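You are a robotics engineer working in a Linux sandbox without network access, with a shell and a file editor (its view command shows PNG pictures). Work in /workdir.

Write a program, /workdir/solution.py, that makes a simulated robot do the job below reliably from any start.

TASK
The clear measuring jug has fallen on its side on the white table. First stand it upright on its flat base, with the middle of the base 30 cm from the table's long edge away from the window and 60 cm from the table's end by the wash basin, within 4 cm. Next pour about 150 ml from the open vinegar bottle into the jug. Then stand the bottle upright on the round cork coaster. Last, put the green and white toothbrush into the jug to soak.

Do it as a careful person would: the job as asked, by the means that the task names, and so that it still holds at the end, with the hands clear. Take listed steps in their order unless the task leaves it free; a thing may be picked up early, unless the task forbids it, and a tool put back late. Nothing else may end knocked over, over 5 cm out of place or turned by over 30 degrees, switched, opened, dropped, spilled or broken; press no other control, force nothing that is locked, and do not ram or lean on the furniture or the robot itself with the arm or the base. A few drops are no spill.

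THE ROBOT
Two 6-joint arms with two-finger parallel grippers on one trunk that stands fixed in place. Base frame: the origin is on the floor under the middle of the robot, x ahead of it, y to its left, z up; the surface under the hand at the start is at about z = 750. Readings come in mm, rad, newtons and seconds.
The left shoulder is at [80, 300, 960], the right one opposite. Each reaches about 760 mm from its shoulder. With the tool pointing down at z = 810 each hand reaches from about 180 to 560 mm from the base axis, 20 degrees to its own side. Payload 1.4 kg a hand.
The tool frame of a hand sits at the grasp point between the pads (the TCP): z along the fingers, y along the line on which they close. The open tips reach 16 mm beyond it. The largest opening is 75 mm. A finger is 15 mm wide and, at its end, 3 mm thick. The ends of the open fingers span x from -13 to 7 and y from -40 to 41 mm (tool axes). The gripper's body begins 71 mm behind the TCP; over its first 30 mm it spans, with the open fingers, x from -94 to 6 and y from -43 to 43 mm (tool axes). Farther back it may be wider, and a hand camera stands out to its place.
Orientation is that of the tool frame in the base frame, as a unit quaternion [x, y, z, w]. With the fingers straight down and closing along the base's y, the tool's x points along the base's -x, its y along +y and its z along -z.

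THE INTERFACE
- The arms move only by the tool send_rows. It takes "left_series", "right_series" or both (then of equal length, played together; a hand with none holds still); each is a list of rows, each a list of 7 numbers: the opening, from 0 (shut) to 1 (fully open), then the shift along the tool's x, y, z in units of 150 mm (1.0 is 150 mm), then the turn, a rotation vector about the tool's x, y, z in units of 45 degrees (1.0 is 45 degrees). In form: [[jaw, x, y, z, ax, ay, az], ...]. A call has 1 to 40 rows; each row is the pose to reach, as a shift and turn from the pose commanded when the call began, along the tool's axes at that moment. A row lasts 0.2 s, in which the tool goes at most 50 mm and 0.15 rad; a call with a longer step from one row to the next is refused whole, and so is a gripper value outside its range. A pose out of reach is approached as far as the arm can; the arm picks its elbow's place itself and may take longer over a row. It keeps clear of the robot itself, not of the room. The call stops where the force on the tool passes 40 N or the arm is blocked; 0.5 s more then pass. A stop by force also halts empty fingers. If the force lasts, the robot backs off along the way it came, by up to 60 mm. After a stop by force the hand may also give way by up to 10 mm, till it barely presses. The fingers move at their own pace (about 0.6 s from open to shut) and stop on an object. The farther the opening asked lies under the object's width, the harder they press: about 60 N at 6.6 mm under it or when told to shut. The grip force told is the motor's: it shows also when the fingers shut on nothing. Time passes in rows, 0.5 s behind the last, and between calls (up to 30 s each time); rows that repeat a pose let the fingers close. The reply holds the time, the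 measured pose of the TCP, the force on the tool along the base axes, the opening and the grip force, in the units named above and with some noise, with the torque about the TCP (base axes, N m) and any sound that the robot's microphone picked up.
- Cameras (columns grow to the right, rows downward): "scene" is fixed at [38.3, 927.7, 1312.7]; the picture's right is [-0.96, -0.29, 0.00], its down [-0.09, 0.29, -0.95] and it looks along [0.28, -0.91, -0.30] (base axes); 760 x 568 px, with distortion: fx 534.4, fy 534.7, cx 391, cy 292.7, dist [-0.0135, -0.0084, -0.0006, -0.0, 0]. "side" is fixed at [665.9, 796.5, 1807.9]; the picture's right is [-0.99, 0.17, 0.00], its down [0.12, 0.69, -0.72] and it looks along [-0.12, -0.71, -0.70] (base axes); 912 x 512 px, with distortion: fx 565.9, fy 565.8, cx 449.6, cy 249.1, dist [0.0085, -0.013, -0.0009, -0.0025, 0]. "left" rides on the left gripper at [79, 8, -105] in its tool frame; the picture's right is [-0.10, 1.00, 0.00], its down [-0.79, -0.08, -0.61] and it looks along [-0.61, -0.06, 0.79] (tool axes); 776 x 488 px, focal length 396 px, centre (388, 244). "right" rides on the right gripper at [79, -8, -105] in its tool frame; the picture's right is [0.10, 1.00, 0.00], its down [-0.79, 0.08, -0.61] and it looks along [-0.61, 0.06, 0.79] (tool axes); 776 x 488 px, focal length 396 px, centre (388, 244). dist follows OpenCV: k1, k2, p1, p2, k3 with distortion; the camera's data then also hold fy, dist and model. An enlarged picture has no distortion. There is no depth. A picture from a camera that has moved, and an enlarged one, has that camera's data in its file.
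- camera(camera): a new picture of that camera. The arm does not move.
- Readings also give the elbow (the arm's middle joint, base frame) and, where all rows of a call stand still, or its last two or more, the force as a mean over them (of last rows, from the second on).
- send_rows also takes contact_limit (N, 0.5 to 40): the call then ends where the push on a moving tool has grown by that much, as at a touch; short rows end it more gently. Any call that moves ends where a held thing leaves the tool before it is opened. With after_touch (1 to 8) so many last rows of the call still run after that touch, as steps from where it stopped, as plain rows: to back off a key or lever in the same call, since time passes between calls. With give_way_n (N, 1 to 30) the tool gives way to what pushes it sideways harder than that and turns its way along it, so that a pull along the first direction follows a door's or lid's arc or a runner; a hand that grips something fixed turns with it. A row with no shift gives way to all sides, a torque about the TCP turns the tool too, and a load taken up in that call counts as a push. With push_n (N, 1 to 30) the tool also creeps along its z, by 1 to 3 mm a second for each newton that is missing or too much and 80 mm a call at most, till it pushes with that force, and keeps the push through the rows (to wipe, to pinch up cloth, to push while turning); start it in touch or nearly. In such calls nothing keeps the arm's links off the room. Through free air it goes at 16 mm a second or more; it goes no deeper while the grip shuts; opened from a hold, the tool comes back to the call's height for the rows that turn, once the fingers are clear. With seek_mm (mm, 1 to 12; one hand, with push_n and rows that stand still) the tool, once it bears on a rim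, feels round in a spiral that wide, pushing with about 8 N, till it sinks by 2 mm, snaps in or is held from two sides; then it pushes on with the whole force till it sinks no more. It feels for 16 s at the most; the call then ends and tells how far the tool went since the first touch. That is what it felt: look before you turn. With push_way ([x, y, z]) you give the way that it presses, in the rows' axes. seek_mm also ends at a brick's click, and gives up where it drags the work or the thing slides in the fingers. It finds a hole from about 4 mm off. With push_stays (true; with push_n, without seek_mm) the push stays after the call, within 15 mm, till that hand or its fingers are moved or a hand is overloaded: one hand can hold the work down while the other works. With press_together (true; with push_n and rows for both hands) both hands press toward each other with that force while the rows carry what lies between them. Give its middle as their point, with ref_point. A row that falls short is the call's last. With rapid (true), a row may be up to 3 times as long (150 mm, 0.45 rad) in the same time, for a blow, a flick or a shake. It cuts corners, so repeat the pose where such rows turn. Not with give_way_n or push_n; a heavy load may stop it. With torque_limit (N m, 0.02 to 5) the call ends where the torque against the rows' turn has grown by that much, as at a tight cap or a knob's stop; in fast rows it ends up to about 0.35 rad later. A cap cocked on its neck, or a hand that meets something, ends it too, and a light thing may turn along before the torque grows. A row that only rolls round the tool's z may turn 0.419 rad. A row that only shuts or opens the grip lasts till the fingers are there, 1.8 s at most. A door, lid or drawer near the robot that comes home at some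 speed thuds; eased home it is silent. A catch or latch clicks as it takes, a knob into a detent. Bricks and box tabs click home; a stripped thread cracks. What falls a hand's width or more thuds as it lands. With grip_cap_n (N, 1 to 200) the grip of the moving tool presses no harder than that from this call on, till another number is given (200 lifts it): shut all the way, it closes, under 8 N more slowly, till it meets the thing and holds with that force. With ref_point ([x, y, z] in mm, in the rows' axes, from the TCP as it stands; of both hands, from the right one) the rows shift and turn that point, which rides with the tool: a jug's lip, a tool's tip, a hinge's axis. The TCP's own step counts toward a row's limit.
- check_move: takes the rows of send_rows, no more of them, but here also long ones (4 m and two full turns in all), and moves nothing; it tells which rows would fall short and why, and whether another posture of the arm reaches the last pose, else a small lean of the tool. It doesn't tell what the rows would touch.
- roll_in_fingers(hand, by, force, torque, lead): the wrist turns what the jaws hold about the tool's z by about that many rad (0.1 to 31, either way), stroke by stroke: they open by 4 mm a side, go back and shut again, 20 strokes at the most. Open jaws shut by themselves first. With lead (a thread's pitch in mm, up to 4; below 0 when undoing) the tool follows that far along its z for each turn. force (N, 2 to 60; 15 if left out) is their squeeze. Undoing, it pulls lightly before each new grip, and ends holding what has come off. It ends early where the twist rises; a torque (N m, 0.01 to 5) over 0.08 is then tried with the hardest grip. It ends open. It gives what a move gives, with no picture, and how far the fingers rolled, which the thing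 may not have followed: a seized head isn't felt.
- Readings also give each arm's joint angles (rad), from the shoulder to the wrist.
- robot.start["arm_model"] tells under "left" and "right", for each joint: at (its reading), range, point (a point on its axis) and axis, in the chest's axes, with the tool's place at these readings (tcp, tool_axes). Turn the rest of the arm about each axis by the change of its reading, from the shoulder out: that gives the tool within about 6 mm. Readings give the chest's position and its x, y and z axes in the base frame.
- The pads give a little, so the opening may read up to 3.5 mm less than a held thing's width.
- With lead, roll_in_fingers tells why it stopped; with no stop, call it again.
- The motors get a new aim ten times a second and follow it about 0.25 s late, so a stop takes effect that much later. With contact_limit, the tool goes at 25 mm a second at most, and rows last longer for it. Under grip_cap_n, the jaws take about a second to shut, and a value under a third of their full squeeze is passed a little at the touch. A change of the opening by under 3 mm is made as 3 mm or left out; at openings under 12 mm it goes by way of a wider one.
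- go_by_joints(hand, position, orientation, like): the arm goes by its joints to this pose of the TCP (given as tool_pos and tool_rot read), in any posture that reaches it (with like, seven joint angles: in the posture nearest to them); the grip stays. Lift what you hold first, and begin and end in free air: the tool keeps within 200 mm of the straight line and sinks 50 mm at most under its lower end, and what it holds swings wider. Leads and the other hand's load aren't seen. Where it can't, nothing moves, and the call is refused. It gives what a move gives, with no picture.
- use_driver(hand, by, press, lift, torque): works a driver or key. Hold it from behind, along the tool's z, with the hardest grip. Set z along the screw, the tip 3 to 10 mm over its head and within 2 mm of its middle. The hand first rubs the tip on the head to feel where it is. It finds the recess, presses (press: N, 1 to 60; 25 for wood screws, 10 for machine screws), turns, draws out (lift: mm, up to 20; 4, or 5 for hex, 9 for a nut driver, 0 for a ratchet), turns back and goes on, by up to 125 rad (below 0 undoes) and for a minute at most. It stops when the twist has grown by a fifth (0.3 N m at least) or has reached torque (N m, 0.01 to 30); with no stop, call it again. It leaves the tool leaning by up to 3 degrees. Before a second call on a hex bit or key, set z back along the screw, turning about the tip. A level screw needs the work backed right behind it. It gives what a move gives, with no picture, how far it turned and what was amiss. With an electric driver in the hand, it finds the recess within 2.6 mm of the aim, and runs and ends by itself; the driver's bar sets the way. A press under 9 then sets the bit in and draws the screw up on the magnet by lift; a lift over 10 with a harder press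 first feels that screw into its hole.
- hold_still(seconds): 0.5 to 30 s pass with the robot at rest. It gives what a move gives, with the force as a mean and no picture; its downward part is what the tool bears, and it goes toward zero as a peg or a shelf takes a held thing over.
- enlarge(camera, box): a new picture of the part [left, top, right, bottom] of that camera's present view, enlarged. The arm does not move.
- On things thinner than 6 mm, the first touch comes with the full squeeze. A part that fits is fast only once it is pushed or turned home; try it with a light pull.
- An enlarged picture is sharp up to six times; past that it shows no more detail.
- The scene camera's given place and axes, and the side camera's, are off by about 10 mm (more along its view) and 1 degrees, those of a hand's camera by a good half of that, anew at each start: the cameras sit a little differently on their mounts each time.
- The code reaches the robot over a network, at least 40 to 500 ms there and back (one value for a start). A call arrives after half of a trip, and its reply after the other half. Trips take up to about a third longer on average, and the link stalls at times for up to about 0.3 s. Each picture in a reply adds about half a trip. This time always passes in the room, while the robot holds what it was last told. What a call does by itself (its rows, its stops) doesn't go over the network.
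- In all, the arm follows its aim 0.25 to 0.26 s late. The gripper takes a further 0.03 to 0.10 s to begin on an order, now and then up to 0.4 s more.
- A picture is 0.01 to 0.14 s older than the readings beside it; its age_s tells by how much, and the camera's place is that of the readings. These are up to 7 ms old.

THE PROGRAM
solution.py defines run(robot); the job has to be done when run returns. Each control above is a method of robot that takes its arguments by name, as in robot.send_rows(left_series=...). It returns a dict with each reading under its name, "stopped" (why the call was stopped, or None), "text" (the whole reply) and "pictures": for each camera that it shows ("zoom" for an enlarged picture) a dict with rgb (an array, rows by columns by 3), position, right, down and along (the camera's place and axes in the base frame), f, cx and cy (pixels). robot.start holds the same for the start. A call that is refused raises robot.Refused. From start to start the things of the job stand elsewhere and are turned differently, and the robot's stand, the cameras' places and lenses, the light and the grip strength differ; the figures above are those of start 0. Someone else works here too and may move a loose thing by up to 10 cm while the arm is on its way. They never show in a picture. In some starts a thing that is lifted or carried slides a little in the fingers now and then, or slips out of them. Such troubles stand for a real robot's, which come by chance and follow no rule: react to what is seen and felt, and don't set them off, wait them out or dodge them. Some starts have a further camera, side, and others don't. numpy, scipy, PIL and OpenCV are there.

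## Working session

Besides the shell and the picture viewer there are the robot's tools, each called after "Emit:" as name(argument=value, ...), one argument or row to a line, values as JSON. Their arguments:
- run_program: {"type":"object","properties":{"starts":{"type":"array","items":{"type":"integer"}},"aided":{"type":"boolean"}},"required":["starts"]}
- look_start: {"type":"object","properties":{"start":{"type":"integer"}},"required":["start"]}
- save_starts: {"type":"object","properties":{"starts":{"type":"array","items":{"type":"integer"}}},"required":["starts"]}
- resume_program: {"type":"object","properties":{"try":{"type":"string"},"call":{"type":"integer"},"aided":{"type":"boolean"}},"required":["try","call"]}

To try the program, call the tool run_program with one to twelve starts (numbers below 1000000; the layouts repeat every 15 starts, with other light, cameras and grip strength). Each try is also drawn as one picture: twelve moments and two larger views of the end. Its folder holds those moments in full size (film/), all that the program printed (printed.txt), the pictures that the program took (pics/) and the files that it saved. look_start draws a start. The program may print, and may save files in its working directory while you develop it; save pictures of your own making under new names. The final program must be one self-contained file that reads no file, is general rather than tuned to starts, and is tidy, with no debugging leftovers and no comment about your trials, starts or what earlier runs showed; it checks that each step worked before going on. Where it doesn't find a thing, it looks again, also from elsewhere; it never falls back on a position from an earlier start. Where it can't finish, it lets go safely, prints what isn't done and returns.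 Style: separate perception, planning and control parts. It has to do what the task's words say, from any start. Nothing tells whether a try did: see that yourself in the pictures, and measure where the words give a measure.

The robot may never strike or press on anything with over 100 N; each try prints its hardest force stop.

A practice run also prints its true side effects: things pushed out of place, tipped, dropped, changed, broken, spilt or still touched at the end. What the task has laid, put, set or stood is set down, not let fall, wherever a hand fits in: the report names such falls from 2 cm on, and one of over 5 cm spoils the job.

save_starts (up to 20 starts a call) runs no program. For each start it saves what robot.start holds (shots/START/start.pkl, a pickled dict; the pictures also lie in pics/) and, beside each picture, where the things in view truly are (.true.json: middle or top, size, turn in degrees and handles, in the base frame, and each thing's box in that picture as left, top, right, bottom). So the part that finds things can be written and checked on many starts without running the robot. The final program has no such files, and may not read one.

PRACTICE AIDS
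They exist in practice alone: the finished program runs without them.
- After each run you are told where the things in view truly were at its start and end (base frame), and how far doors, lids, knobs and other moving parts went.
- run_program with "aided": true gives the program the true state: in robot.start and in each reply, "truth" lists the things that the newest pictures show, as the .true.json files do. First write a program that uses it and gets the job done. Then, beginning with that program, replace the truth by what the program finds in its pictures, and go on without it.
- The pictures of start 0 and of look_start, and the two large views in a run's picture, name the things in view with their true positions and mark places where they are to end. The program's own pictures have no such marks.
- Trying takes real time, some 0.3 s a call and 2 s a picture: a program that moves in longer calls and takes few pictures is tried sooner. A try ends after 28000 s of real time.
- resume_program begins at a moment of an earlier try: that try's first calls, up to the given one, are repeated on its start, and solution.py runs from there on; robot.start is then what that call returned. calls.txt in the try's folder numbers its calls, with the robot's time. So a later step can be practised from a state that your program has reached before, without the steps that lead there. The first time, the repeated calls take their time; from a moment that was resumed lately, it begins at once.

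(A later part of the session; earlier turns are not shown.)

```bash
cd /workdir; cat src/e_job.py
```

```text
# ======================================================================================
# Skills: looking, taking and setting down, each checked by the cameras
# ======================================================================================

FINDERS = {"jug": find_jug, "bottle": find_bottle, "coaster": find_coaster, "sprayer": find_sprayer,
           "brush": find_brush}
OUTLINES = {"jug": jug_outline, "bottle": bottle_outline, "brush": brush_outline, "coaster": coaster_outline}
MIDDLES = {"jug": (0, 0, 72), "bottle": (0, 0, 110), "brush": (-30, 0, 0), "coaster": (0, 0, 0)}
SEARCH_PLACES = [(x, y, TABLE_Z) for y in (-120, 160, -380, 420) for x in (320, 520)]


class Skills:
    def __init__(self, robot):
        self.calibration, self.scene = make_calibration(robot.start), Scene()
        self.arms = {side: Arm(robot, side, self.calibration) for side in SIDES}
        self.eyes = Eyes(robot, self.arms, self.calibration, self.scene)
        self.fresh = []                           # views taken since a hand last came near a thing
        self.origins = {}                         # the pose from which each thing was taken
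        self.doubts = collections.Counter()       # how often a close look has missed each thing
        self.failures = collections.defaultdict(list)      # the poses at which each thing could not be taken
        self.regrasps = collections.Counter()     # how often each thing was set down for a better grasp

    # ---- moving about ----

    def other(self, arm):
        return self.arms[SIDES[1 - SIDES.index(arm.side)]]

    def holder(self, name):
        return next((arm for arm in self.arms.values() if arm.holds == name), None)

    def space(self, arm, without=(), opening=None, extra=(), alone=False, kg=0.0):
        """The arm's free space. With an opening: for its bare hand. Alone: as if the other arm were parked."""
        other = self.other(arm)
        if other.holds:
            self.scene[other.holds] = other.pose @ other.held
        clouds = self.scene.clouds(without=(arm.holds, "coaster", *without)) + list(extra)
        clouds += [self.scene.ceiling(name, self.scene.sought[name]) for name in self.scene.lost_tall() if not opening]
        load = apply(arm.held, Scene.SHAPES[arm.holds].points(14.0)) if arm.holds and not opening else None
        space = Space(arm, other, PARKED if alone else other.q, clouds, self.scene.limits(),
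                      opening or max(arm.opening, arm.grip * MAX_OPENING), load, kg or arm.load)
        return space.rolled(np.sign(arm.q[5])) if arm.holds == "bottle" and camera_is_up(inverse(arm.held)) else space

    def working_space(self, arm, name):
        """The space in which the arm's work with a thing is planned."""
        loose = (name,) if self.scene.brush_in_jug() else (name, "brush")
        return self.space(arm, loose, HANDLING[name].opening, alone=True, kg=HANDLING[name].mass)

    def go(self, arm, postures, speed=1.0):
        """Take the arm to the first of the postures that it has a way to. Returns its index, or None."""
        space = self.space(arm)
        level = arm.holds in ("bottle", "jug") and tilt_of(arm.pose @ arm.held) < 0.5
        for margin in (28.0, 16.0):
            for k, q in enumerate(postures):
                path = space.route(arm.q, q, arm.held[:3, 2] if level else None, margin, tries=300)
                if path is not None:
                    arm.travel(path, speed * (1 if margin > 20 else 0.6))
                    return k
        return None

    def reach(self, arm, tools, speed=1.0):
        """Go to the first of the tool poses that there is a way to, with the other arm out of the way."""
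        self.park(self.other(arm))
        k = self.go(arm, arm.kinematics.inverse(np.array(tools))[0], speed) if len(tools) else None
        if k is None:
            raise Trouble(f"the {arm.side} arm finds no free way")
        return k

    def park(self, arm):
        if not arm.holds and np.abs(arm.q - PARKED).max() > 0.15:
            arm.grip = 1.0
            self.go(arm, [PARKED, PARKED + [0, -0.2, -0.2, 0, 0, 0]])

    def rise(self, arm, height, speed=0.5):
        way = way_up(self.space(arm, opening=None if arm.holds else max(arm.opening, 1.0)), arm.pose, height)
        if len(way) > 1:
            arm.run(way, speed)

    def withdraw(self, arm, back=60.0):
        """Leave the things as the hand came: an empty one backs off, and then it goes up over them."""
        hand = hand_spheres(arm.side, arm.opening)
        lowest = (apply(arm.pose, hand[:, :3])[:, 2] - hand[:, 3]).min() - TABLE_Z
        if arm.holds:
            lowest = min(lowest, apply(arm.pose @ arm.held, Scene.SHAPES[arm.holds].points(20))[:, 2].min() - TABLE_Z)
        elif lowest < Bottle.HEIGHT:
            space, way = self.space(arm, opening=max(arm.opening, 1.0)), backed(arm.pose, np.linspace(0, back, 7))
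            q, slack = arm.kinematics.inverse(way)
            gaps = space.clearance(q, low=100)
            way = way[np.cumprod((slack >= min(0.02, slack[0])) & (gaps > min(10, gaps[0]) - 6)) > 0]
            if len(way) > 1:
                arm.run(way, 0.3)
        tallest = max([Scene.SHAPES[name].HEIGHT for name in self.scene.lost_tall()], default=100)
        if lowest < tallest + 15:
            self.rise(arm, tallest + 25 - lowest)

    # ---- looking ----

    def view_from(self, arm, points, eye, extra=()):
        """Look at the points from about the eye. Returns the view, or None if the arm cannot get there."""
        arm.grip = 1.0
        postures = viewing_postures(self.space(arm, extra=extra), self.calibration.mount(arm.side), arm.q, points, eye)
        if self.go(arm, postures[:20:5]) is None:
            return None
        arm.rest()
        return self.eyes.look(arm)

    def side_view(self, arm, points, tools, away=290.0, high=130.0):
        """A view by the other hand, from where it is out of the way of this arm's coming tool poses."""
        helper, middle = self.other(arm), points.mean(0)
        postures = arm.kinematics.inverse(tools)[0]
        swept = skin(*arm_spheres(arm.kinematics, hand_spheres(arm.side, MAX_OPENING), postures))
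        toward = unit((helper.kinematics.base - middle) * [1, 1, 0])
        return self.view_from(helper, points, middle + away * toward + high * UP, extra=[with_sag(swept, arm.load)])

    def views_of(self, place):
        """New views of a place on the table from several sides, one after the other, by the free arms."""
        place = np.r_[place[:2], TABLE_Z + 40]
        points = place + np.vstack([circle(90, -40, 8), circle(50, 110, 4)])
        free = [arm for arm in self.arms.values() if not arm.holds]
        for arm in sorted(free, key=lambda a: np.linalg.norm(a.kinematics.base - place)):
            self.park(self.other(arm))
            toward = unit((arm.kinematics.base - place) * [1, 1, 0])
            for angle, away in ((0.8, 190), (-0.8, 190), (0, 60)):
                eye = place + about(2, angle) @ toward * away + 340 * UP
                view = self.view_from(arm, points, eye, extra=[self.scene.ceiling("bottle", place) - 20 * UP])
                if view is not None:
                    self.fresh = self.fresh[-7:] + [view]
                    yield view

    def find(self, name, views, near=None):
        """Look for a thing in these views, the wider round a place if it is known to have moved, and note it."""
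        scene = self.scene
        views = views if near is None else viewing(views, np.r_[near[:2], TABLE_Z + 40], 80)
        if len(views) > 1:
            if name == "brush" and scene["jug"] is not None and is_upright(scene["jug"]):
                scene[name] = find_dipped_brush(views, scene["jug"])
            if name in scene.sought:
                T = FINDERS[name](views, scene.area(near, 190.0 if name in scene.poses else 290.0))
                if T is not None and self.is_credible(name, views, T):
                    scene[name] = T
        if name not in scene.sought: print("  found", name, np.round(scene[name][:3, 3]), len(views), name in OUTLINES and round(confidence(views, OUTLINES[name], scene[name]), 2))  # DEBUG
        return name not in scene.sought

    def is_credible(self, name, views, T):
        """Not where taking the thing has failed three times; and the clear jug, at a new place, only if well seen."""
        if sum(distance(T, tried) < 160 for tried in self.failures[name]) >= 3:
            return False
        if name != "jug" or name in self.scene.poses and distance(T, self.scene[name]) < 30:
            return True
        return confidence(views, jug_outline, T) > np.interp(len(views), [4, 8], [0.25, 0.19])

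    def locate(self, name):
        """Find a thing: first round the place where it was, then with both hands free, then anywhere."""
        near = self.scene.sought[name]
        if near is not None and (self.find(name, self.fresh, near) or
                                 any(self.find(name, self.fresh, near) for _ in self.views_of(near))):
            return
        self.scene.lose(name)
        for arm in self.arms.values():
            if arm.holds:
                return self.put_aside(arm)
        for place in np.array(SEARCH_PLACES):
            if any(self.find(name, self.fresh, place) for _ in itertools.islice(self.views_of(place), 2)):
                return
        self.failures[name].clear()
        raise Trouble(f"the {name} is nowhere to be seen")

    def recheck(self, name, views):
        """Fit the pose of a thing on the table to close views; Lost if it is not about where it was."""
        T, outline = self.scene[name], OUTLINES[name]
        spread = [0, 0, 0, 2.2, 4, 2] if name == "bottle" else [0, 0, 0.04, 4, 4, 0]
        axes = about(2, np.arctan2(*(T[:3, 3] - views[0].position)[1::-1]))
        found = fit_outline(views, outline, T, spread, MIDDLES[name], (3, 2, 1.4, 1, 0.7, 0, 0), axes, trust=0.012)
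        support, seen = agreement(views, outline, found)
        print("  recheck", name, np.round(found[:3, 3] - T[:3, 3], 1), round(support, 2), round(seen, 2))  # DEBUG
        if seen < 0.2:
            return
        if name == "brush":
            lead, allowed = -head_lead(views, found), 0.03
        else:
            lead, allowed = rival_lead(views, jug_body if name == "jug" else outline, found, MIDDLES[name]), 0.14
        print("  lead", round(lead, 3))  # DEBUG
        strictness = 0.8 ** self.doubts[name]
        if support < 0.27 * strictness or lead * strictness > allowed or distance(found, T) > 20:
            self.doubts[name] += 1
            self.scene.lose(name)
            raise Lost(f"the {name} is no longer where it was")
        self.scene[name] = slide_to_grip(views, found) if name == "brush" else found

    def check_hold(self, arm, views):
        """Fit the held thing's pose in the hand, where it may have slid; Lost if the hand does not hold it."""
        name, outline, tool = arm.holds, OUTLINES[arm.holds], arm.pose
        least, most = HANDLING[name].held
        if least <= arm.opening <= most:
            watched = any(view.side != arm.side for view in views)
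            T = fit_hold(views, outline, tool, arm.held, tries=3 * (watched or name == "jug" and arm.opening > 2))
            support, swung = agreement(views, outline, T)[0], np.linalg.norm(turn_of(inverse(tool @ arm.held) @ T))
            change = inverse(tool) @ T @ inverse(arm.held); print("  hold", name, watched, np.round(change[:3, 3]), np.round(np.degrees(turn_of(change))), round(support, 2), arm.opening)  # DEBUG
            if (watched or name == "jug" and swung > 0.22) and support > 0.3:       # the own camera shows no depth
                arm.held = inverse(tool) @ (slide_to_grip(views, T) if name == "brush" else T)
            if arm.opening > 2 or support > 0.3:
                return
        self.open_hand(arm, tool @ arm.held)
        self.scene.lose(name)
        raise Lost(f"the {name} is not in the hand")

    # ---- taking and setting down ----

    def choose(self, name, plan):
        """The arm with the best options for taking a thing, and those options."""
        plans = [(arm, plan(self.working_space(arm, name), self.scene)) for arm in self.arms.values()]
        print("  plans", name, [round(float(best_rating(o)), 2) for _, o in plans])  # DEBUG
        return max(plans, key=lambda choice: best_rating(choice[1]))

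    def take(self, name, arm, options):
        """Grasp a thing by the first option that the arm has a way to, and lift it."""
        handling, thing = HANDLING[name], self.scene[name]
        self.failures[name].append(thing)
        if not options:
            raise Trouble(f"no hand can take the {name} as it lies")
        arm.grip, self.fresh, self.origins[name] = handling.opening / MAX_OPENING, [], thing
        grasp = options[self.reach(arm, [backed(thing @ grasp, handling.standoffs[:1])[0] for _, grasp in options])][1]
        for standoff in handling.standoffs:
            arm.move_to(backed(thing @ grasp, [standoff])[0], within=3.0)
            view = self.eyes.look(arm)
            self.recheck(name, [view])
            thing = view.as_felt(self.scene[name])
        arm.move_to(thing @ grasp, speed=0.2, within=2.0 + handling.press / 2)
        if handling.press:
            arm.slide(shift(-handling.press * UP) @ thing @ grasp, speed=0.1)
        arm.set_grip(0, rows=6)
        arm.holds, arm.held = name, inverse(grasp)
        if handling.held[0] <= arm.opening <= handling.held[1]:
            arm.bear(handling.mass + (self.scene.vinegar / 1000 if name == "jug" else 0))
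            self.rise(arm, handling.lift, 0.3)
            arm.learn()
        self.check_hold(arm, [self.eyes.look(arm, tie=False)])
        self.failures[name].clear()
        return arm

    def open_hand(self, arm, T):
        """Let go of the held thing, which is then at T."""
        self.scene[arm.holds], opening = T, HANDLING[arm.holds].opening
        arm.holds, arm.held = None, None
        if arm.load:
            arm.bear(0.0)
        arm.set_grip(opening, rows=5)

    def watch_held(self, arm, goal, also=()):
        """Views of the held thing over its goal, by the other hand from the side and by its own camera."""
        tool = goal @ inverse(arm.held)
        points = np.vstack([apply(arm.pose @ arm.held, Scene.SHAPES[arm.holds].points(70)), *also])
        side = self.side_view(arm, points, np.concatenate([backed(tool, (0, 45, 90)), raised(tool, (60, 120))]))
        return [self.eyes.look(arm, tie=False)] + ([side] if side else [])

    def set_down(self, arm, goals, liking=1.0, onto=None):
        """Carry the held thing over the best goal that the arm has a way to, lower it there and let go."""
        options = plan_set_down(self.working_space(arm, arm.holds), arm.holds, goals, inverse(arm.held), liking)
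        goal = options[self.reach(arm, [raised(goal @ inverse(arm.held), [50])[0] for _, goal in options], 0.6)][1]
        arm.move_to(raised(goal @ inverse(arm.held), [35])[0], within=6.0)
< truncated lines 260-269 >
...t(onto)

    def leave(self, arm, T):
        """Let go and draw the hand away; the thing then has to be seen again to count as there."""
        name, self.fresh = arm.holds, []
        self.open_hand(arm, T)
        arm.slide(backed(arm.pose, HANDLING[name].standoffs[1:])[0], speed=0.25)
        self.withdraw(arm, 30.0)
        self.scene.doubt(name)

    def places_aside(self, name, origin, rate=None):
        """Poses and their liking for a thing round its origin; with a rating of places, where it is handy to take."""
        textures = [view.texture for view in self.calibration.views if view.texture]
        goals, liking = resting_goals(self.scene, name, origin, textures)
        if rate and len(goals):
            self.regrasps[name] += 1
            if self.regrasps[name] > 3:
                raise Trouble(f"there is no good way to hold the {name}")
            handy = [rate(self.working_space(arm, name), self.scene, goals) for arm in self.arms.values()]
            liking = np.minimum(liking, np.max(handy, axis=0))
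        if not (liking > 0).any():
            raise Trouble(f"there is no room to set the {name} down")
        return goals[liking > 0], liking[liking > 0]

    def put_aside(self, arm, rate=None):
        """Set the held thing down about where it came from."""
        self.set_down(arm, *self.places_aside(arm.holds, self.origins[arm.holds], rate))

    def lower(self, arm):
        """Take the held thing straight down until something bears it, and let go."""
        lowest = apply(arm.pose @ arm.held, Scene.SHAPES[arm.holds].points(20))[:, 2].min()
        arm.follow(between(arm.pose, shift((TABLE_Z - lowest) * UP) @ arm.pose, 12), 0.15)
        self.leave(arm, arm.pose @ arm.held)


# ======================================================================================
# The job
# ======================================================================================

# postures for the first look round; together they show each part of the table from several sides
SURVEY = {"left": [(-0.67, -0.35, 1.79, 1.31, 1.46, 1.77), (-0.60, -0.18, 1.75, 1.39, 1.02, 1.90),
                   (-0.95, -0.36, 1.85, 1.40, 1.10, 1.64), (0.89, -0.11, 1.52, 1.34, 1.62, -0.55),
                   (1.08, -0.14, 1.57, 1.05, 1.98, -1.89), (0.73, -0.36, 1.80, 1.40, 2.32, -1.87),
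                   (0.24, -0.19, 1.86, 1.18, 2.44, -1.29), (0.35, -0.11, 1.43, 1.38, 1.77, -0.59)],
          "right": [(0.03, -0.34, 1.73, 1.38, 1.37, 1.29), (-0.30, -0.31, 1.71, 1.40, 1.13, 1.79),
                    (0.46, -0.31, 1.97, 0.71, 0.81, 1.81), (0.41, -0.23, 1.70, 1.40, 2.34, -0.58),
                    (-0.08, -0.51, 1.98, 1.18, 2.03, -1.41), (0.81, 0.00, 1.29, 1.38, 1.90, -1.90),
                    (0.89, -0.17, 1.52, 1.35, 2.19, -1.79)]}
EDGE_PLACES = [(250, 560), (480, 600), (230, 200), (230, -100)]


class Job(Skills):
    """The steps of the task. Whatever does not hold is done next, so a step that has come undone is done again."""

    def __init__(self, robot):
        super().__init__(robot)
        self.robot = robot
        self.poured = self.confirmed = False
        self.setbacks = 0                     # since a step was last done
        self.placings = collections.Counter()

    def leave_start(self):
        """Draw the shut hands back and up, clear of whatever stands near them."""
        for arm in self.arms.values():
            arm.set_grip(0, rows=3)
            arm.slide(shift([-40, 0, 12]) @ arm.pose, 0.5)
            arm.slide(shift([0, 0, 105]) @ arm.pose, 0.6)
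            arm.grip = 1.0
            arm.travel(np.linspace(arm.q, PARKED, 20))

    def survey(self):
        """Look round with both hands, calibrate on these pictures, and find the table's corner and the things."""
        calibration, scene, views = self.calibration, self.scene, []
        if not calibration.views:
            self.leave_start()
        for side, arm in self.arms.items():
            own = [self.eyes.look(arm, tie=False) for q in SURVEY[side] if self.go(arm, [np.array(q)]) is not None]
            self.park(arm)
            tips = find_fingertips(own) if len(own) > 3 else None
            if tips is not None:
                calibration.fingertips[side] = own[0], tips
            views += own
        calibration.register((60, 15))
        more = (view for place in EDGE_PLACES for view in itertools.islice(self.views_of(np.array(place)), 2))
        while (corner := find_table_corner(views)) is None:
            views.append(next(more, None))
            if views[-1] is None:
                raise Trouble("the table's edges are not to be made out")
        scene.corner = corner
        for name in FINDERS:
            self.find(name, views)
        if "sprayer" in scene.sought:
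            with contextlib.suppress(Trouble):
                self.locate("sprayer")
            scene.sought.pop("sprayer", None)

    def place(self, arm, *goals, **options):
        """Set the held thing down at its place; by the third time it need not be quite so near."""
        name = arm.holds
        self.set_down(arm, *goals, **options)
        self.placings[name] += 1
        if self.placings[name] > 2:
            self.scene.accepted.add(name)

    def stand_jug(self):
        """Take the jug to its place; where no grasp serves for that, first to a place where it is handier."""
        arm, (goals, liking) = self.holder("jug"), jug_goals(self.scene)
        if arm is None:
            arm, options = self.choose("jug", functools.partial(plan_jug, goals=goals, liking=liking))
            if not options:
                goals, liking = self.places_aside("jug", self.scene["jug"], rate_jug_places)
                arm, options = self.choose("jug", functools.partial(plan_jug, goals=goals, liking=liking))
                return self.set_down(self.take("jug", arm, options), goals, liking)
            self.take("jug", arm, options)
        self.scene.lose("brush")
        self.place(arm, goals, liking)

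    def take_bottle(self, *needs):
        """The arm that holds the bottle, by a grasp that serves for as many of the plans in needs as may be."""
        for count in range(len(needs), -1, -1):
            if not self.holder("bottle"):
                arm, options = self.choose("bottle", functools.partial(plan_bottle, needs=needs[:count]))
                if best_rating(options) > 0.12 or count == 0:
                    self.take("bottle", arm, options)
        return self.holder("bottle")

    def pour(self):
        """Tip the bottle over the jug while the other hand's camera watches the jug and the level in it."""
        self.scene.accepted.add("jug")
        arm, scene = self.take_bottle(plan_pour, plan_coaster), self.scene
        helper, jug = self.other(arm), scene["jug"]
        options = plan_pour(self.working_space(arm, "bottle"), scene, inverse(arm.held))
        if not options:
            return self.put_aside(arm, functools.partial(rate_bottle_places, needs=[plan_pour]))
        pour = options[self.reach(arm, [p.poses(jug, [0])[0] @ inverse(arm.held) for _, p in options], 0.6)][1]
        arm.learn()

        def tip(degrees, speed):
            now = np.degrees(tilt_of(arm.pose @ arm.held))
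            arm.run(pour.poses(jug, np.linspace(now, degrees, 16)) @ inverse(arm.held), speed)
            arm.learn()

        foot = apply(jug, lathe([0, 30], [52, 54], 30))
        neck = apply(pour.poses(jug, [40])[0], np.outer([120, 180, 230], UP))
        shown = np.vstack([foot, apply(jug, circle(Jug.RIM_RADIUS, Jug.HEIGHT, 5)), neck])
        view = self.side_view(arm, shown, pour.poses(jug, np.arange(0, 101, 10)) @ inverse(arm.held), 290.0, 100.0)
        if view is None or view.sees(foot).mean() < 0.7:
            raise Trouble("there is no place from which to watch the pour")
        self.recheck("jug", [view])
        if not scene.jug_in_place():
            return
        try:
            jug = scene["jug"]
            tip(40, 0.4)
            view = self.eyes.look(helper, tie=False)
            self.recheck("jug", [view])
            self.check_hold(arm, [view])
            pour = Pour(inverse(arm.held), pour.spin, pour.way)
            tip(Dose.FIRST, 0.3)
            self.dose(arm, tip, lambda: self.eyes.enlarge(view, apply(jug, lathe([0, 45], [55, 55], 20))))
        finally:
            if arm.holds:
                tip(0, 0.5)

    def dose(self, arm, tip, picture):
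        """Pour in small steps; stop, let the level settle, and top up if it is short."""
        scene = self.scene
        gauge, dose, known = Gauge(picture(), scene["jug"]), Dose(scene.vinegar), scene.vinegar

        def level():
            amount = gauge.read(picture(), known)
            if amount is None:
                scene.lose("jug")
                raise Lost("the jug has gone from under the bottle")
            return amount

        print("  gauge", round(gauge.support, 2), gauge.floor)  # DEBUG
        while scene.vinegar < AMOUNT_ML - 12 and dose.tilt <= Dose.LAST:
            dose.restart(scene.vinegar)
            while not dose.complete:
                began = arm.reply["time_s"]
                dose.advance()
                tip(dose.tilt, 0.2)
                reading = level()
                dose.note(reading, arm.reply["time_s"] - began)
                scene.vinegar = dose.amount
                print("%.1f:%.0f/%.0f/%.1fs" % (dose.tilt, reading, dose.pending, arm.reply["time_s"] - began), end=" ")  # DEBUG
            tip(dose.tilt - 12, 0.5)
            arm.wait(2.0)
            scene.vinegar = level() or dose.amount
            print("\n  settled", round(scene.vinegar), "load %.2f" % arm.load)  # DEBUG
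        self.poured = True

    def put_bottle(self):
        arm = self.take_bottle(plan_coaster)
        if not plan_coaster(self.working_space(arm, "bottle"), self.scene, inverse(arm.held)):
            return self.put_aside(arm, functools.partial(rate_bottle_places, needs=[plan_coaster]))
        self.place(arm, coaster_goals(self.scene), onto="coaster")

    def soak_brush(self):
        """Take the brush by its end, if need be after laying it down anew, and lower it into the jug head first."""
        arm, scene = self.holder("brush"), self.scene
        scene.accepted.add("bottle")
        if arm is None:
            arm, options = self.choose("brush", plan_brush)
            if best_rating(options) < (0 if self.regrasps["brush"] else 0.3):
                return self.put_aside(self.take("brush", *self.choose("brush", plan_brush_move)), rate_brush_places)
            self.take("brush", arm, options)
        options = plan_dip(self.working_space(arm, "brush"), scene, inverse(arm.held))
        over = shift((Jug.HEIGHT + 25) * UP)
        goal = options[self.reach(arm, [over @ goal @ inverse(arm.held) for _, goal in options], 0.7)][1]
        views, before = self.watch_held(arm, goal, [apply(scene["jug"], Jug.points(90))]), scene["jug"]
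        self.check_hold(arm, views)
        self.recheck("jug", views)
        if scene.jug_in_place():
            goal = shift((scene["jug"] - before)[:3, 3]) @ goal
            arm.move_to(over @ goal @ inverse(arm.held), speed=0.3, within=3.0)
            arm.move_to(goal @ inverse(arm.held), speed=0.3, within=3.0)
            self.leave(arm, goal)
            scene.doubt("jug")

    def undone(self):
        """The steps that do not hold, in their order: the thing to take, how to do it, and what is amiss."""
        scene = self.scene
        steps = [(scene.jug_in_place(), "jug", self.stand_jug, "the jug is not in its place"),
                 (self.poured, None, self.pour, "the vinegar is not poured"),
                 (scene.bottle_on_coaster(), "bottle", self.put_bottle, "the bottle is not on the coaster"),
                 (scene.brush_in_jug(), "brush", self.soak_brush, "the toothbrush is not in the jug")]
        return [(name or "bottle", do, amiss) for holds, name, do, amiss in steps
                if not holds or name in scene.sought or name and self.holder(name)]

    def advance(self):
        """Do what is needed next. False once the whole job has been seen to hold."""
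        scene = self.scene
        if scene.corner is None:
            self.survey()
        for name in ("jug", "bottle", "coaster", "brush"):
            if name in scene.sought and (name != "brush" or name in self.origins or self.undone()[0][0] == name):
                self.locate(name)
                return True
        if not self.undone():
            if self.confirmed:
                return False
            scene.doubt("jug", "bottle", "coaster", "brush")
            self.confirmed = True
            return True
        name, do, _ = self.undone()[0]
        busy = [arm for arm in self.arms.values() if arm.holds and (arm.holds != name or self.setbacks > 1)]
        self.confirmed = False
        self.put_aside(busy[0]) if busy else do()
        self.setbacks = 0
        return True

    def recover(self, trouble):
        """Feel and see what the hands still hold, and take them away from the things."""
        for arm in self.arms.values():
            if arm.holds:
                with contextlib.suppress(Lost):
                    self.check_hold(arm, [self.eyes.look(arm, tie=False)])
            self.withdraw(arm)
        self.fresh = []
        if not isinstance(trouble, Lost):
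            self.setbacks += 1
            if isinstance(trouble, Stopped) or not any(arm.holds for arm in self.arms.values()):
                self.scene.doubt(*(name for name in OUTLINES if not self.holder(name)))

    def work(self):
        troubles, last = collections.Counter(), None
        for _ in range(90):
            try:
                if last:
                    self.recover(last)
                last = None
                if not self.advance():
                    return
            except (Trouble, self.robot.Refused) as trouble:
                print("Trouble:", trouble)
                last = trouble
                troubles[str(trouble)] += 1
                if troubles[str(trouble)] > 4 or sum(troubles.values()) > 14:
                    return

    def finish(self):
        """Leave nothing in the hands, take them clear of the table, and tell what is not done."""
        for arm in self.arms.values():
            for step in (self.put_aside, self.put_aside, self.lower):
                with contextlib.suppress(Trouble, self.robot.Refused):
                    if arm.holds:
                        step(arm)
        for arm in self.arms.values():
            with contextlib.suppress(Trouble, self.robot.Refused):
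                self.withdraw(arm)
                self.park(arm)
        for _, _, amiss in self.undone():
            print("Not done:", amiss)
        if self.poured and abs(self.scene.vinegar - AMOUNT_ML) > 25:
            print("Not done: the amount of vinegar is off")
        print(f"The jug holds about {self.scene.vinegar:.0f} ml.")
```

```bash
cd /workdir; cat src/d_control.py; grep -n "class Brush" -A32 src/*.py
```

```text
# ======================================================================================
# Control
# ======================================================================================

class Trouble(Exception):
    """A step did not go as planned."""


class Lost(Trouble):
    """A thing is not where it was taken to be."""


class Stopped(Trouble):
    """An arm was stopped on its way, and may have touched something."""


def tool_reading(reply, side):
    return pose(Rotation.from_quat(reply[side + "_tool_rot"]).as_matrix(), reply[side + "_tool_pos"])


class Arm:
    """Moves one arm along true tool poses. The calibration turns them into what the motors must read."""
    DRAG = np.array([0.0025, 0.001, 0.001, 0.001, 0.004, 0.004])      # rad lost to friction without any torque
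    FRICTION = np.array([0.1, 0.105, 0.095, 0.07, 0.07, 0.07])        # share of the torque that friction takes

    def __init__(self, robot, side, calibration):
        self.robot, self.side, self.calibration = robot, side, calibration
        self.kinematics = calibration.kinematics[side]
        self.grip, self.load = 1.0, 0.0       # the opening asked for, and the kg that the hand bears
        self.holds, self.held = None, None    # the name of the thing in the hand, and its pose in the tool frame
        self.trim = np.zeros((2, 6))          # the joints' need beyond the reckoned lead: always, and the way they go
        self.way = np.zeros(6)                # how each joint last went against its friction, from -1 to 1
        self.read(robot.start)
        self.aim = self.reading
        self.command = self.kinematics.forward(self.reading)

    def read(self, reply):
        """The joint angles are taken from the tool's pose, which is told more finely, where the two agree."""
        self.reply, self.opening = reply, reply[self.side + "_width"]
        told = np.array(reply[self.side + "_joint angles"])[JOINTS]
        fine = self.kinematics.inverse(tool_reading(reply, self.side))[0]
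        self.reading = fine if np.abs(fine - told).max() < 0.004 else told

    @property
    def pose(self):
        return self.calibration.tool(self.side, self.reading, self.load)

    @property
    def q(self):
        return self.kinematics.inverse(self.pose)[0]

    def lead(self, q, load):
        """By how much the command must lead the soft joints to bear a load, and to overcome their friction."""
        own, total = gravity_torques(self.kinematics, q, 0.0), gravity_torques(self.kinematics, q, load)
        return (own - total) / STIFFNESS, self.DRAG + self.FRICTION * np.abs(total) / STIFFNESS

    def commanded(self, q):
        return self.kinematics.forward(np.clip(q, self.kinematics.low + 0.005, self.kinematics.high - 0.005))

    def send(self, commands, **options):
        """Send commanded poses as rows. Returns why the arm stopped, or None."""
        steps = inverse(self.command) @ commands
        rows = np.c_[np.full(len(steps), self.grip), steps[:, :3, 3] / 150, turn_of(steps) / (np.pi / 4)]
        self.read(self.robot.send_rows(**{self.side + "_series": rows.tolist()}, **options))
        self.command = commands[-1]
        stopped = self.reply["stopped"] or next((str(v) for k, v in self.reply.items() if "out of reach" in k), None)
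        if not stopped or self.only_sagged(stopped):
            return None
        self.load = self.load if self.opening > 1.5 else 0.0
        self.aim, self.trim = self.reading, np.zeros((2, 6))
        self.take_command(self.commanded(self.reading + 0.85 * self.lead(self.reading, self.load)[0]))
        return stopped

    def only_sagged(self, stopped):
        """Whether a loaded arm that was taken as blocked gets to its aim after all."""
        def miss():
            return distance(*self.kinematics.forward(np.array([self.reading, self.aim])))
        print("  STOP", stopped, round(miss()))  # DEBUG
        sagged = "blocked" in stopped and self.load > 0.3 and miss() < 90
        return sagged and self.take_command(self.command) and miss() < 25

    def take_command(self, command):
        """A stop replaces the commanded pose by one that is not told: give the arm a known one again."""
        self.command = command
        try:
            self.read(self.robot.go_by_joints(hand=self.side, position=command[:3, 3].tolist(),
                                              orientation=Rotation.from_matrix(command[:3, :3]).as_quat().tolist(),
                                              like=self.reply[self.side + "_joint angles"]))
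        except self.robot.Refused:
            return False
        return True

    def drive(self, q, sag, friction, **options):
        """One call through joint readings, each led against the load and against friction."""
        way, ways = np.zeros(6), []
        for step in np.diff(np.vstack([self.reading, q]), axis=0):
            way = np.clip(way + np.clip(step / 0.002, -0.7, 0.7), -1, 1)
            ways.append(way)
        led, self.way = q + sag + self.trim[0] + np.array(ways) * np.maximum(friction + self.trim[1], 0), way
        if np.abs(sag[-1]).max() > 0.04:
            # the robot takes an arm that rests far from its command as blocked, unless it reads a force to match:
            # friction bears some of the load at the shoulder and the wrist, and the elbow keeps its strain
            strain = np.r_[way[0], np.sign(sag[-1, 1:4]) * [-0.7, 1.6, -0.3], way[4:]]
            led, self.way = np.vstack([led, np.tile(led[-1] + (strain - way) * friction[-1], (4, 1))]), np.zeros(6)
        commands = self.commanded(led)
        first = between(self.command, commands[0], int(row_count(self.command, commands[0])) + 2)[1:-1]
        self.aim = q[-1]
        return self.send(np.concatenate([first, commands]), **options)

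    def follow(self, poses, speed=1.0, loads=None, **options):
        """Go through true tool poses, starting and ending gently. Returns why the arm stopped, or None."""
        loads = np.full(len(poses), self.load) if loads is None else loads
        q = self.calibration.readings(self.side, poses, loads)
        q += np.linspace(1, 0, len(q))[:, None] * (self.reading - q[0])
        sag, friction = self.lead(q, loads)
        T = self.kinematics.forward(q + sag)
        lengths = np.maximum(row_count(T[:-1], T[1:]), np.abs(np.diff(q, axis=0)).max(1) / 0.14)
        done = np.r_[0, np.cumsum(lengths + 1e-6)]
        calls = int(done[-1] / speed / 30) + 1
        rows = np.arange(int(done[-1] / speed / calls) + 4) + 0.5
        at = np.cumsum(np.tile(np.minimum(3, np.minimum(rows, rows[::-1])), calls))
        table = np.stack([np.interp(at / at[-1] * done[-1], done, c) for c in np.c_[q, sag, friction, loads].T], -1)
        for part in np.split(table, calls):
            self.load = part[-1, 18]
            stopped = self.drive(*np.split(part[:, :18], 3, axis=1), **options)
            if stopped:
                return stopped
        return None

    def run(self, poses, speed=1.0, loads=None):
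        stopped = self.follow(poses, speed, loads)
        if stopped:
            raise Stopped(f"the {self.side} arm was stopped: {stopped}")

    def travel(self, path, speed=1.0):
        self.trim = np.zeros((2, 6))
        self.run(self.kinematics.forward(path), speed)

    def slide(self, goal, speed=0.5):
        """A straight move to a true tool pose."""
        self.run(between(self.pose, goal, 12), speed)

    def learn(self):
        """Take in by how much the last move fell short in free air: as friction, as bias and as weight."""
        shares = np.array([1 - self.way ** 2 / 2, self.way / 2])
        self.trim, self.aim = np.clip(self.trim + shares * (self.aim - self.reading), -0.06, 0.06), self.reading
        if self.load > 0.2:
            per_kg, friction = self.lead(self.reading, 1.0)
            more = (per_kg / friction ** 2) @ self.trim[0] / ((per_kg / friction ** 2) @ per_kg)
            self.load += more
            self.trim[0] -= more * per_kg

    def move_to(self, goal, speed=0.5, within=2.5):
        """A straight move, repeated until the soft joints have brought the tool to this true pose."""
        log = []  # DEBUG
        for _ in range(4):
            self.slide(goal, speed)
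            self.learn()
            miss = max(distance(self.pose, goal), 100 * np.linalg.norm(turn_of(inverse(goal) @ self.pose)))
            log.append(round(miss, 1))  # DEBUG
            if miss < within:
                break
        print("  move", *log, "load %.2f" % self.load)  # DEBUG

    def bear(self, load):
        """Take up a load, or leave it to the table, without moving."""
        self.trim = np.zeros((2, 6))
        self.run(np.repeat(self.pose[None], 8, 0), 0.2, np.linspace(self.load, load, 8))

    def rest(self):
        """Take the strain off the joints' friction, so that the arm does not creep."""
        self.aim = self.reading
        self.send(self.commanded(self.reading + self.lead(self.reading, self.load)[0])[None])

    def set_grip(self, opening, rows=4, **options):
        self.grip = float(np.clip(opening / MAX_OPENING, 0, 1))
        self.send(np.repeat(self.command[None], rows, 0), **options)

    def wait(self, seconds):
        self.read(self.robot.hold_still(seconds=seconds))


def row_count(A, B):
    """How many rows the steps between poses take, with some room to spare."""
    return np.maximum(distance(A, B) / 40, np.linalg.norm(turn_of(inverse(A) @ B), axis=-1) / 0.12)


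class Eyes:
    """Takes pictures with the hands' cameras and ties each into the calibration."""

    def __init__(self, robot, arms, calibration, scene):
        self.robot, self.arms, self.calibration, self.scene = robot, arms, calibration, scene

    def look(self, arm, tie=True):
        arm.wait(0.5)
        picture = self.robot.camera(camera=arm.side)["pictures"][arm.side]
        view = View(picture, arm.side, arm.reading, arm.opening, arm.load)
        self.calibration.add(view)
        self.mask(view)
        if tie and self.calibration.connect(len(self.calibration.views) - 1, reach=24):
            self.calibration.solve(rounds=4)
        return view

    def enlarge(self, view, points):
        """A new, sharper picture of the points, while the arm still stands where it took the view."""
        pixels, size = view.project(points), np.array(view.rgb.shape[1::-1], float)
        box = size * np.clip((np.ptp(pixels, axis=0) / size).max() * 1.25, 1 / 6, 1)
        corner = np.clip((pixels.min(0) + pixels.max(0) - box) / 2, 0, size - box)
        reply = self.robot.enlarge(camera=view.side, box=np.r_[corner, corner + box].round().tolist())
        part = View(reply["pictures"]["zoom"], view.side, view.q, view.opening, view.load, whole=view)
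        self.mask(part)
        return part

    def mask(self, view):
        """Mark what the arms hide, and where known things hide the table."""
        to_camera, margin = inverse(view.pose), 0.015 if self.calibration.fingertips else 0.06
        for piece in hand_outlines(view.opening):
            view.hide(apply(inverse(self.calibration.mount(view.side)), piece), margin)
        for arm in self.arms.values():
            hand = hand_spheres(arm.side, arm.opening)
            centres, radii = arm_spheres(arm.kinematics, hand, arm.q)
            for k in range(len(hand) + 3 if arm.side == view.side else 0, len(radii)):
                view.hide(apply(to_camera, skin(centres[k:k + 1], radii[k:k + 1])), 0.005)
            if arm.holds:
                self.scene[arm.holds] = arm.pose @ arm.held
        for cloud in self.scene.clouds():
            view.hide(apply(to_camera, cloud), 0.02, view.bare)


def make_calibration(start):
    chest = np.array(start["chest position"])
    kinematics = {side: Kinematics(start["arm_model"][side], chest) for side in SIDES}
    mounts = {}
    for side in SIDES:
        picture = start["pictures"][side]
        axes = Rotation.from_matrix(np.stack([picture[k] for k in ("right", "down", "along")], -1)).as_matrix()
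        mounts[side] = inverse(tool_reading(start, side)) @ pose(axes, picture["position"])
    return Calibration(kinematics, mounts)


src/a_geometry.py:151:class Brush:
src/a_geometry.py-152-    """Frame: origin in the middle of its length on the line of its handle, x toward the head."""
src/a_geometry.py-153-    HALF, GREEN, AXIS_Z = 95.0, (-67.0, -3.0), 5.0
src/a_geometry.py-154-    GRIP = np.array([np.mean(GREEN), 0, 0])
src/a_geometry.py-155-    STATIONS, RADII = [-95, -70, -5, 15, 55, 68, 95], [5, 7, 6, 4, 3.5, 6, 6]
src/a_geometry.py-156-
src/a_geometry.py-157-    @classmethod
src/a_geometry.py-158-    def points(cls, step=8.0):
src/a_geometry.py-159-        return lathe([-cls.HALF, cls.HALF], [5, 5], step)[:, [2, 0, 1]]
src/a_geometry.py-160-
src/a_geometry.py-161-
src/a_geometry.py-162-class Sprayer:
src/a_geometry.py-163-    """Frame: origin in the middle of the base, the nozzle toward -x."""
src/a_geometry.py-164-    HEIGHT = 275.0
src/a_geometry.py-165-    GREEN = np.array([[-51, 0, 260], [-49, 0, 248], [-42, 0, 225], [-38, 0, 208], [2, 0, 212], [2, 0, 202.0]])
src/a_geometry.py-166-
src/a_geometry.py-167-    @classmethod
src/a_geometry.py-168-    def points(cls, step=8.0):
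src/a_geometry.py-169-        body = lathe([0, 125, 190], [47, 47, 24], step) * [1, 0.7, 1]
src/a_geometry.py-170-        head = np.array(list(itertools.product(np.arange(-60, 54, step), (-14, 14), np.arange(196, 276, step))))
src/a_geometry.py-171-        return np.vstack([body, head])
src/a_geometry.py-172-
src/a_geometry.py-173-
src/a_geometry.py-174-class Coaster:
src/a_geometry.py-175-    """Frame: origin in the middle of its underside."""
src/a_geometry.py-176-    RADIUS, HEIGHT = 50.0, 6.0
src/a_geometry.py-177-
src/a_geometry.py-178-    @classmethod
src/a_geometry.py-179-    def points(cls, step=8.0):
src/a_geometry.py-180-        return lathe([cls.HEIGHT - 1, cls.HEIGHT], [cls.RADIUS, cls.RADIUS], step)
src/a_geometry.py-181-
src/a_geometry.py-182-
src/a_geometry.py-183-class Kinematics:
```

```bash
cd /workdir; ls runs/039_start110; ls runs/039_start110/pics | grep png | tail -40 | tr '\n' ' '; sed -n 225,250p runs/039_start110/calls.txt | cut -c1-220; cat runs/039_start110/printed.txt | tail -30; cat dev/h8.py; cat dev/m1.py; cat dev/off.py
```

```text
calls.txt
film
film.png
pics
printed.txt
solution.py
336_right.png 341_right.png 346_left.png 351_right.png 356_right.png 361_right.png 365_right.png 371_left.png 376_right.png 380_right.png 384_right.png 390_left.png 394_left.png 398_left.png 403_right.png 408_right.png 412_right.png 416_right.png 421_left.png 425_left.png 430_left.png 434_left.png 439_right.png 443_right.png 448_right.png 452_right.png 457_left.png 461_left.png 465_left.png 470_left.png 476_right.png 480_right.png 485_left.png 491_right.png 495_right.png 500_right.png 504_right.png 509_left.png 515_right.png 519_right.png 225 536.5 s camera
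226 543.1 s send_rows
227 544.7 s send_rows
228 545.9 s hold_still
229 546.0 s camera
230 550.0 s send_rows
231 551.2 s hold_still
232 551.4 s camera
233 555.8 s send_rows
234 557.5 s send_rows
235 559.6 s send_rows
236 561.1 s send_rows
237 564.0 s send_rows
238 565.1 s hold_still
239 565.3 s camera
240 575.5 s send_rows
241 577.4 s send_rows
242 578.3 s go_by_joints
243 579.5 s hold_still
244 579.7 s camera
245 581.7 s send_rows
246 586.8 s send_rows
247 587.6 s send_rows
248 588.8 s hold_still
249 589.0 s camera
250 598.9 s send_rows
Trouble: the right arm was stopped: stopped in row 4 (right hand): the held thing left the tool; the commanded pose is now the measured one
Trouble: no hand can take the brush as it lies
Trouble: no hand can take the brush as it lies
Trouble: no hand can take the brush as it lies
Trouble: the brush is nowhere to be seen
Trouble: no hand can take the brush as it lies
Trouble: no hand can take the brush as it lies
Not done: the toothbrush is not in the jug
The jug holds about 147 ml.
exec(open('/workdir/dev/off.py').read())
import io,contextlib
for run in sorted(glob.glob('runs/029*/')+glob.glob('runs/03[016]*/')):
    try:
        S=pickle.load(open(run+'sends.pkl','rb')); job,_=load(sorted(glob.glob(run+'cp_*.pkl'),key=lambda f:int(f.split('_')[-1][:-4]))[0])
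    except Exception: continue
    held=None
    for f in sorted(glob.glob(run+'views/*.pkl'))[15:24]:
        v,poses,arms=load(f)
        if arms[v.side][2]=='jug': held=arms[v.side][1]; n0=int(f[-8:-4]); side=v.side; break
    if held is None: continue
    out=[]
    for n,sd,ld,q0,c0,c,q,stop,F,M,op in S:
        if n0<n<n0+4 and sd==side and len(c)>8:
            P=job.calibration.tool(sd,c,ld)@held; low=apply(P,Jug.points(20))[...,2].min(1)-750
            out+=[f'{l:.0f}/{t:.0f}' for l,t in zip(low[::4],np.degrees(tilt_of(P))[::4])]
    print(run[5:-1],' '.join(out))
import sys, cv2, numpy as np
run=sys.argv[1]; ims=[]
for n in sys.argv[2:]:
    im=cv2.imread(f'runs/{run}/pics/{n}.png') if '/' not in n else cv2.imread(f'runs/{run}/{n}.png')
    im=cv2.resize(im,(776,488)); im=cv2.convertScaleAbs(im,alpha=min(2.0,150/max(1,np.median(im))))
    cv2.putText(im,n,(5,20),0,0.7,(0,255,255),2); ims.append(im)
while len(ims)%2: ims.append(np.zeros_like(ims[0]))
cv2.imwrite('view/a.png',np.vstack([np.hstack(ims[i:i+2]) for i in range(0,len(ims),2)]))
import sys,json,glob,pickle,types,time; sys.path.insert(0,'/workdir/dev')
src=''.join(open(f).read() for f in sorted(glob.glob('/workdir/src/[a-e]_*.py')))
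exec(compile(src,'sol','exec'),globals())
np.set_printoptions(precision=2,suppress=True,linewidth=200)
def layout(s):
    T={}
    for f in glob.glob(f'/workdir/shots/{s}/pics/*.true.json'):
        for t in json.load(open(f))['things']: T[t['name']]=t
    return T
def true_jug(t):
    c=np.array(t['centre'],float); h=np.array(t['handles'][0],float)-c
    tilt=np.radians(t['tilt']); yaw=np.radians(t['yaw'])
    if t['tilt']<20: return pose(about(2,yaw),c-14.5*heading(yaw)-72.5*UP)
    a=heading(yaw-np.pi/2)*np.sin(tilt)+UP*np.cos(tilt); x=unit(h-a*(h@a))
    return pose(np.c_[x,np.cross(a,x),a],c-14.5*x-72.5*a)
def true_spray(t):
    b=lathe([0,130,200,235],[1,1,.35,.35],8) if 0 else None
    body=lathe([0,130,200,235],[45,45,16,16],6)*[1,.65,1]
    head=np.array(list(itertools.product(np.arange(-60,45,8),(-12,12),np.arange(200,272,8))))
    return apply(pose(about(2,np.radians(t['yaw'])),[t['centre'][0],t['centre'][1],750]),np.vstack([body+[8,0,0],head+[4,0,0]]))
def plot(x,ys,lo,hi,title='',size=(380,170),grid=10):
    im=np.full((size[1],size[0],3),255,np.uint8); X=lambda x_:(np.asarray(x_)-x[0])/(x[-1]-x[0])*(size[0]-1); Y=lambda y:(hi-np.asarray(y))/(hi-lo)*(size[1]-1)
    for g in np.arange(np.ceil(x[0]/grid)*grid,x[-1],grid): cv2.line(im,(int(X(g)),0),(int(X(g)),size[1]),(220,220,220))
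    for g in (0,0.5): cv2.line(im,(0,int(Y(g))),(size[0],int(Y(g))),(220,220,220))
    for y,c in zip(ys,[(255,0,0),(0,0,255),(0,0,0),(0,160,0)]): cv2.polylines(im,[np.int32(np.c_[X(x),Y(y)])],False,c,1,cv2.LINE_AA)
    cv2.putText(im,title,(size[0]-200,16),0,0.5,(0,0,0)); cv2.rectangle(im,(0,0),(size[0]-1,size[1]-1),0); return im
def sheet(tiles,cols,path='/workdir/view/a.png'):
    tiles=list(tiles)+[np.zeros_like(tiles[0])]*(-len(tiles)%cols); cv2.imwrite(path,np.vstack([np.hstack(tiles[i:i+cols]) for i in range(0,len(tiles),cols)]))
def load(path):
    u = pickle.Unpickler(open(path, "rb")); u.persistent_load = lambda k: None if k == "robot" else globals()[k]
    return u.load()
def draw(v,outline,T,im,col):
    _,px=edge_support(v,outline,T[None],0,14)
    for p in px[0]: cv2.circle(im,(int(round(p[0])),int(round(p[1]))),1,col,-1)
```

```bash
cd /workdir; for r in 039_start11{0,1,2,3,4} 032_start10{0,1,2,3,4}; do echo $r; ls runs/$r/pics | grep png | grep -v zoom | tail -60 | tr '\n' ' ' | cut -c1-900; echo; done | head -24; grep -l "left the tool" runs/*/printed.txt runs/*/log.txt 2>/dev/null | wc -l; for f in $(grep -l "left the tool" runs/*/printed.txt 2>/dev/null); do echo $f $(grep -c "left the tool" $f); done
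```

```text
039_start110
233_right.png 235_left.png 249_left.png 253_left.png 258_right.png 263_right.png 267_right.png 270_right.png 278_right.png 283_right.png 288_right.png 293_right.png 298_left.png 303_right.png 308_right.png 312_right.png 316_right.png 322_left.png 327_right.png 331_right.png 336_right.png 341_right.png 346_left.png 351_right.png 356_right.png 361_right.png 365_right.png 371_left.png 376_right.png 380_right.png 384_right.png 390_left.png 394_left.png 398_left.png 403_right.png 408_right.png 412_right.png 416_right.png 421_left.png 425_left.png 430_left.png 434_left.png 439_right.png 443_right.png 448_right.png 452_right.png 457_left.png 461_left.png 465_left.png 470_left.png 476_right.png 480_right.png 485_left.png 491_right.png 495_right.png 500_right.png 504_right.png 509_left.png 515_right.png 519_right.png 

039_start111
000_left.png 000_right.png 000_scene.png 000_side.png 015_left.png 019_left.png 023_left.png 029_left.png 033_left.png 037_left.png 041_left.png 045_left.png 051_right.png 055_right.png 059_right.png 063_right.png 067_right.png 071_right.png 074_right.png 081_left.png 085_left.png 092_left.png 101_right.png 103_left.png 116_left.png 121_left.png 126_left.png 129_left.png 136_left.png 142_right.png 145_right.png 182_right.png 185_left.png 198_left.png 203_left.png 208_right.png 213_right.png 216_right.png 224_right.png 229_left.png 231_right.png 244_left.png 249_left.png 253_left.png 257_left.png 

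039_start112
035_left.png 039_left.png 043_left.png 048_right.png 052_right.png 055_right.png 060_right.png 064_right.png 068_right.png 071_right.png 078_left.png 083_left.png 090_left.png 097_right.png 100_left.png 113_right.png 118_right.png 124_left.png 127_left.png 134_left.png 140_right.png 143_left.png 149_right.png 154_right.png 158_right.png 166_right.png 169_left.png 182_right.png 187_right.png 191_right.png 197_left.png 201_left.png 206_left.png 211_right.png 216_right.png 220_right.png 225_right.png 231_right.png 239_left.png 241_right.png 253_right.png 257_right.png 263_left.png 266_left.png 272_left.png 278_right.png 281_right.png 322_right.png 324_left.png 337_left.png 341_left.png 346_right.png 351_right.png 354_right.png 361_right.png 368_left.png 370_right.png 381_right.png 385_right.png 391_left.png 

039_start113
000_left.png 000_right.png 000_scene.png 000_side.png 015_left.png 018_left.png 022_left.png 028_left.png 032_left.png 035_left.png 039_left.png 043_left.png 048_right.png 052_right.png 055_right.png 059_right.png 062_right.png 066_right.png 069_right.png 076_left.png 080_left.png 087_left.png 094_right.png 097_left.png 110_right.png 114_right.png 120_left.png 125_left.png 132_left.png 137_right.png 141_right.png 181_right.png 183_left.png 196_left.png 201_left.png 205_left.png 208_left.png 216_left.png 223_right.png 225_left.png 238_left.png 242_left.png 248_right.png 252_right.png 256_right.png 260_right.png 267_right.png 274_left.png 276_right.png 290_right.png 294_right.png 299_left.png 304_left.png 

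039_start114
015_left.png 018_left.png 022_left.png 028_left.png 032_left.png 035_left.png 039_left.png 043_left.png 048_right.png 052_right.png 055_right.png 059_right.png 063_right.png 067_right.png 070_right.png 077_left.png 081_left.png 089_left.png 099_right.png 101_left.png 115_left.png 120_left.png 125_left.png 128_left.png 136_left.png 142_right.png 144_left.png 151_right.png 155_right.png 163_right.png 166_left.png 179_left.png 184_left.png 188_left.png 192_left.png 200_left.png 207_right.png 209_left.png 221_left.png 226_left.png 231_left.png 234_left.png 241_left.png 247_right.png 250_right.png 294_right.png 296_left.png 309_left.png 313_left.png 318_right.png 323_right.png 328_left.png 331_left.png 339_left.png 344_right.png 346_left.png 359_left.png 363_left.png 367_left.png 372_left.png 

032_start100
064_right.png 068_right.png 071_right.png 078_left.png 083_left.png 094_left.png 101_right.png 104_left.png 117_left.png 122_left.png 128_left.png 131_left.png 139_left.png 144_right.png 147_left.png 153_right.png 158_right.png 166_right.png 168_left.png 182_left.png 186_left.png 191_left.png 194_left.png 200_left.png 207_right.png 209_left.png 221_left.png 225_left.png 231_left.png 234_left.png 241_left.png 246_right.png 250_right.png 287_right.png 289_left.png 291_left.png 298_right.png 302_right.png 309_right.png 312_left.png 324_left.png 329_left.png 334_right.png 338_right.png 344_left.png 347_left.png 354_left.png 362_right.png 364_left.png 376_right.png 380_right.png 385_left.png 388_left.png 396_left.png 402_right.png 404_left.png 415_left.png 419_left.png 423_left.png 427_left.png 

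032_start101
000_left.png 000_right.png 000_scene.png 000_side.png 015_left.png 018_left.png 022_left.png 028_left.png 032_left.png 035_left.png 039_left.png 043_left.png 048_right.png 052_right.png 055_right.png 059_right.png 063_right.png 067_right.png 070_right.png 077_left.png 081_left.png 088_left.png 097_right.png 099_left.png 112_left.png 117_left.png 122_left.png 125_left.png 136_left.png 141_right.png 145_right.png 188_right.png 190_left.png 204_left.png 208_left.png 214_right.png 218_right.png 222_right.png 226_right.png 232_right.png 236_right.png 242_left.png 246_left.png 255_left.png 261_right.png 263_left.png 274_left.png 279_left.png 283_left.png 287_left.png 

032_start102
164_right.png 169_right.png 180_right.png 182_left.png 196_left.png 200_left.png 206_right.png 210_right.png 216_left.png 221_right.png 226_right.png 231_left.png 237_right.png 241_right.png 245_right.png 251_left.png 255_left.png 260_left.png 265_right.png 270_right.png 274_right.png 278_right.png 284_left.png 290_right.png 298_left.png 302_left.png 309_right.png 316_left.png 320_left.png 324_left.png 330_right.png 335_right.png 339_right.png 344_right.png 348_right.png 352_right.png 356_right.png 361_right.png 366_left.png 370_left.png 374_left.png 380_right.png 384_right.png 388_right.png 392_right.png 398_left.png 405_right.png 409_right.png 417_right.png 427_left.png 431_left.png 435_left.png 442_right.png 449_left.png 453_left.png 457_left.png 463_right.png 467_right.png 471_right.png 475_right.png 

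4
runs/025_start2/printed.txt 2
runs/036_start48/printed.txt 2
runs/039_start110/printed.txt 1
```

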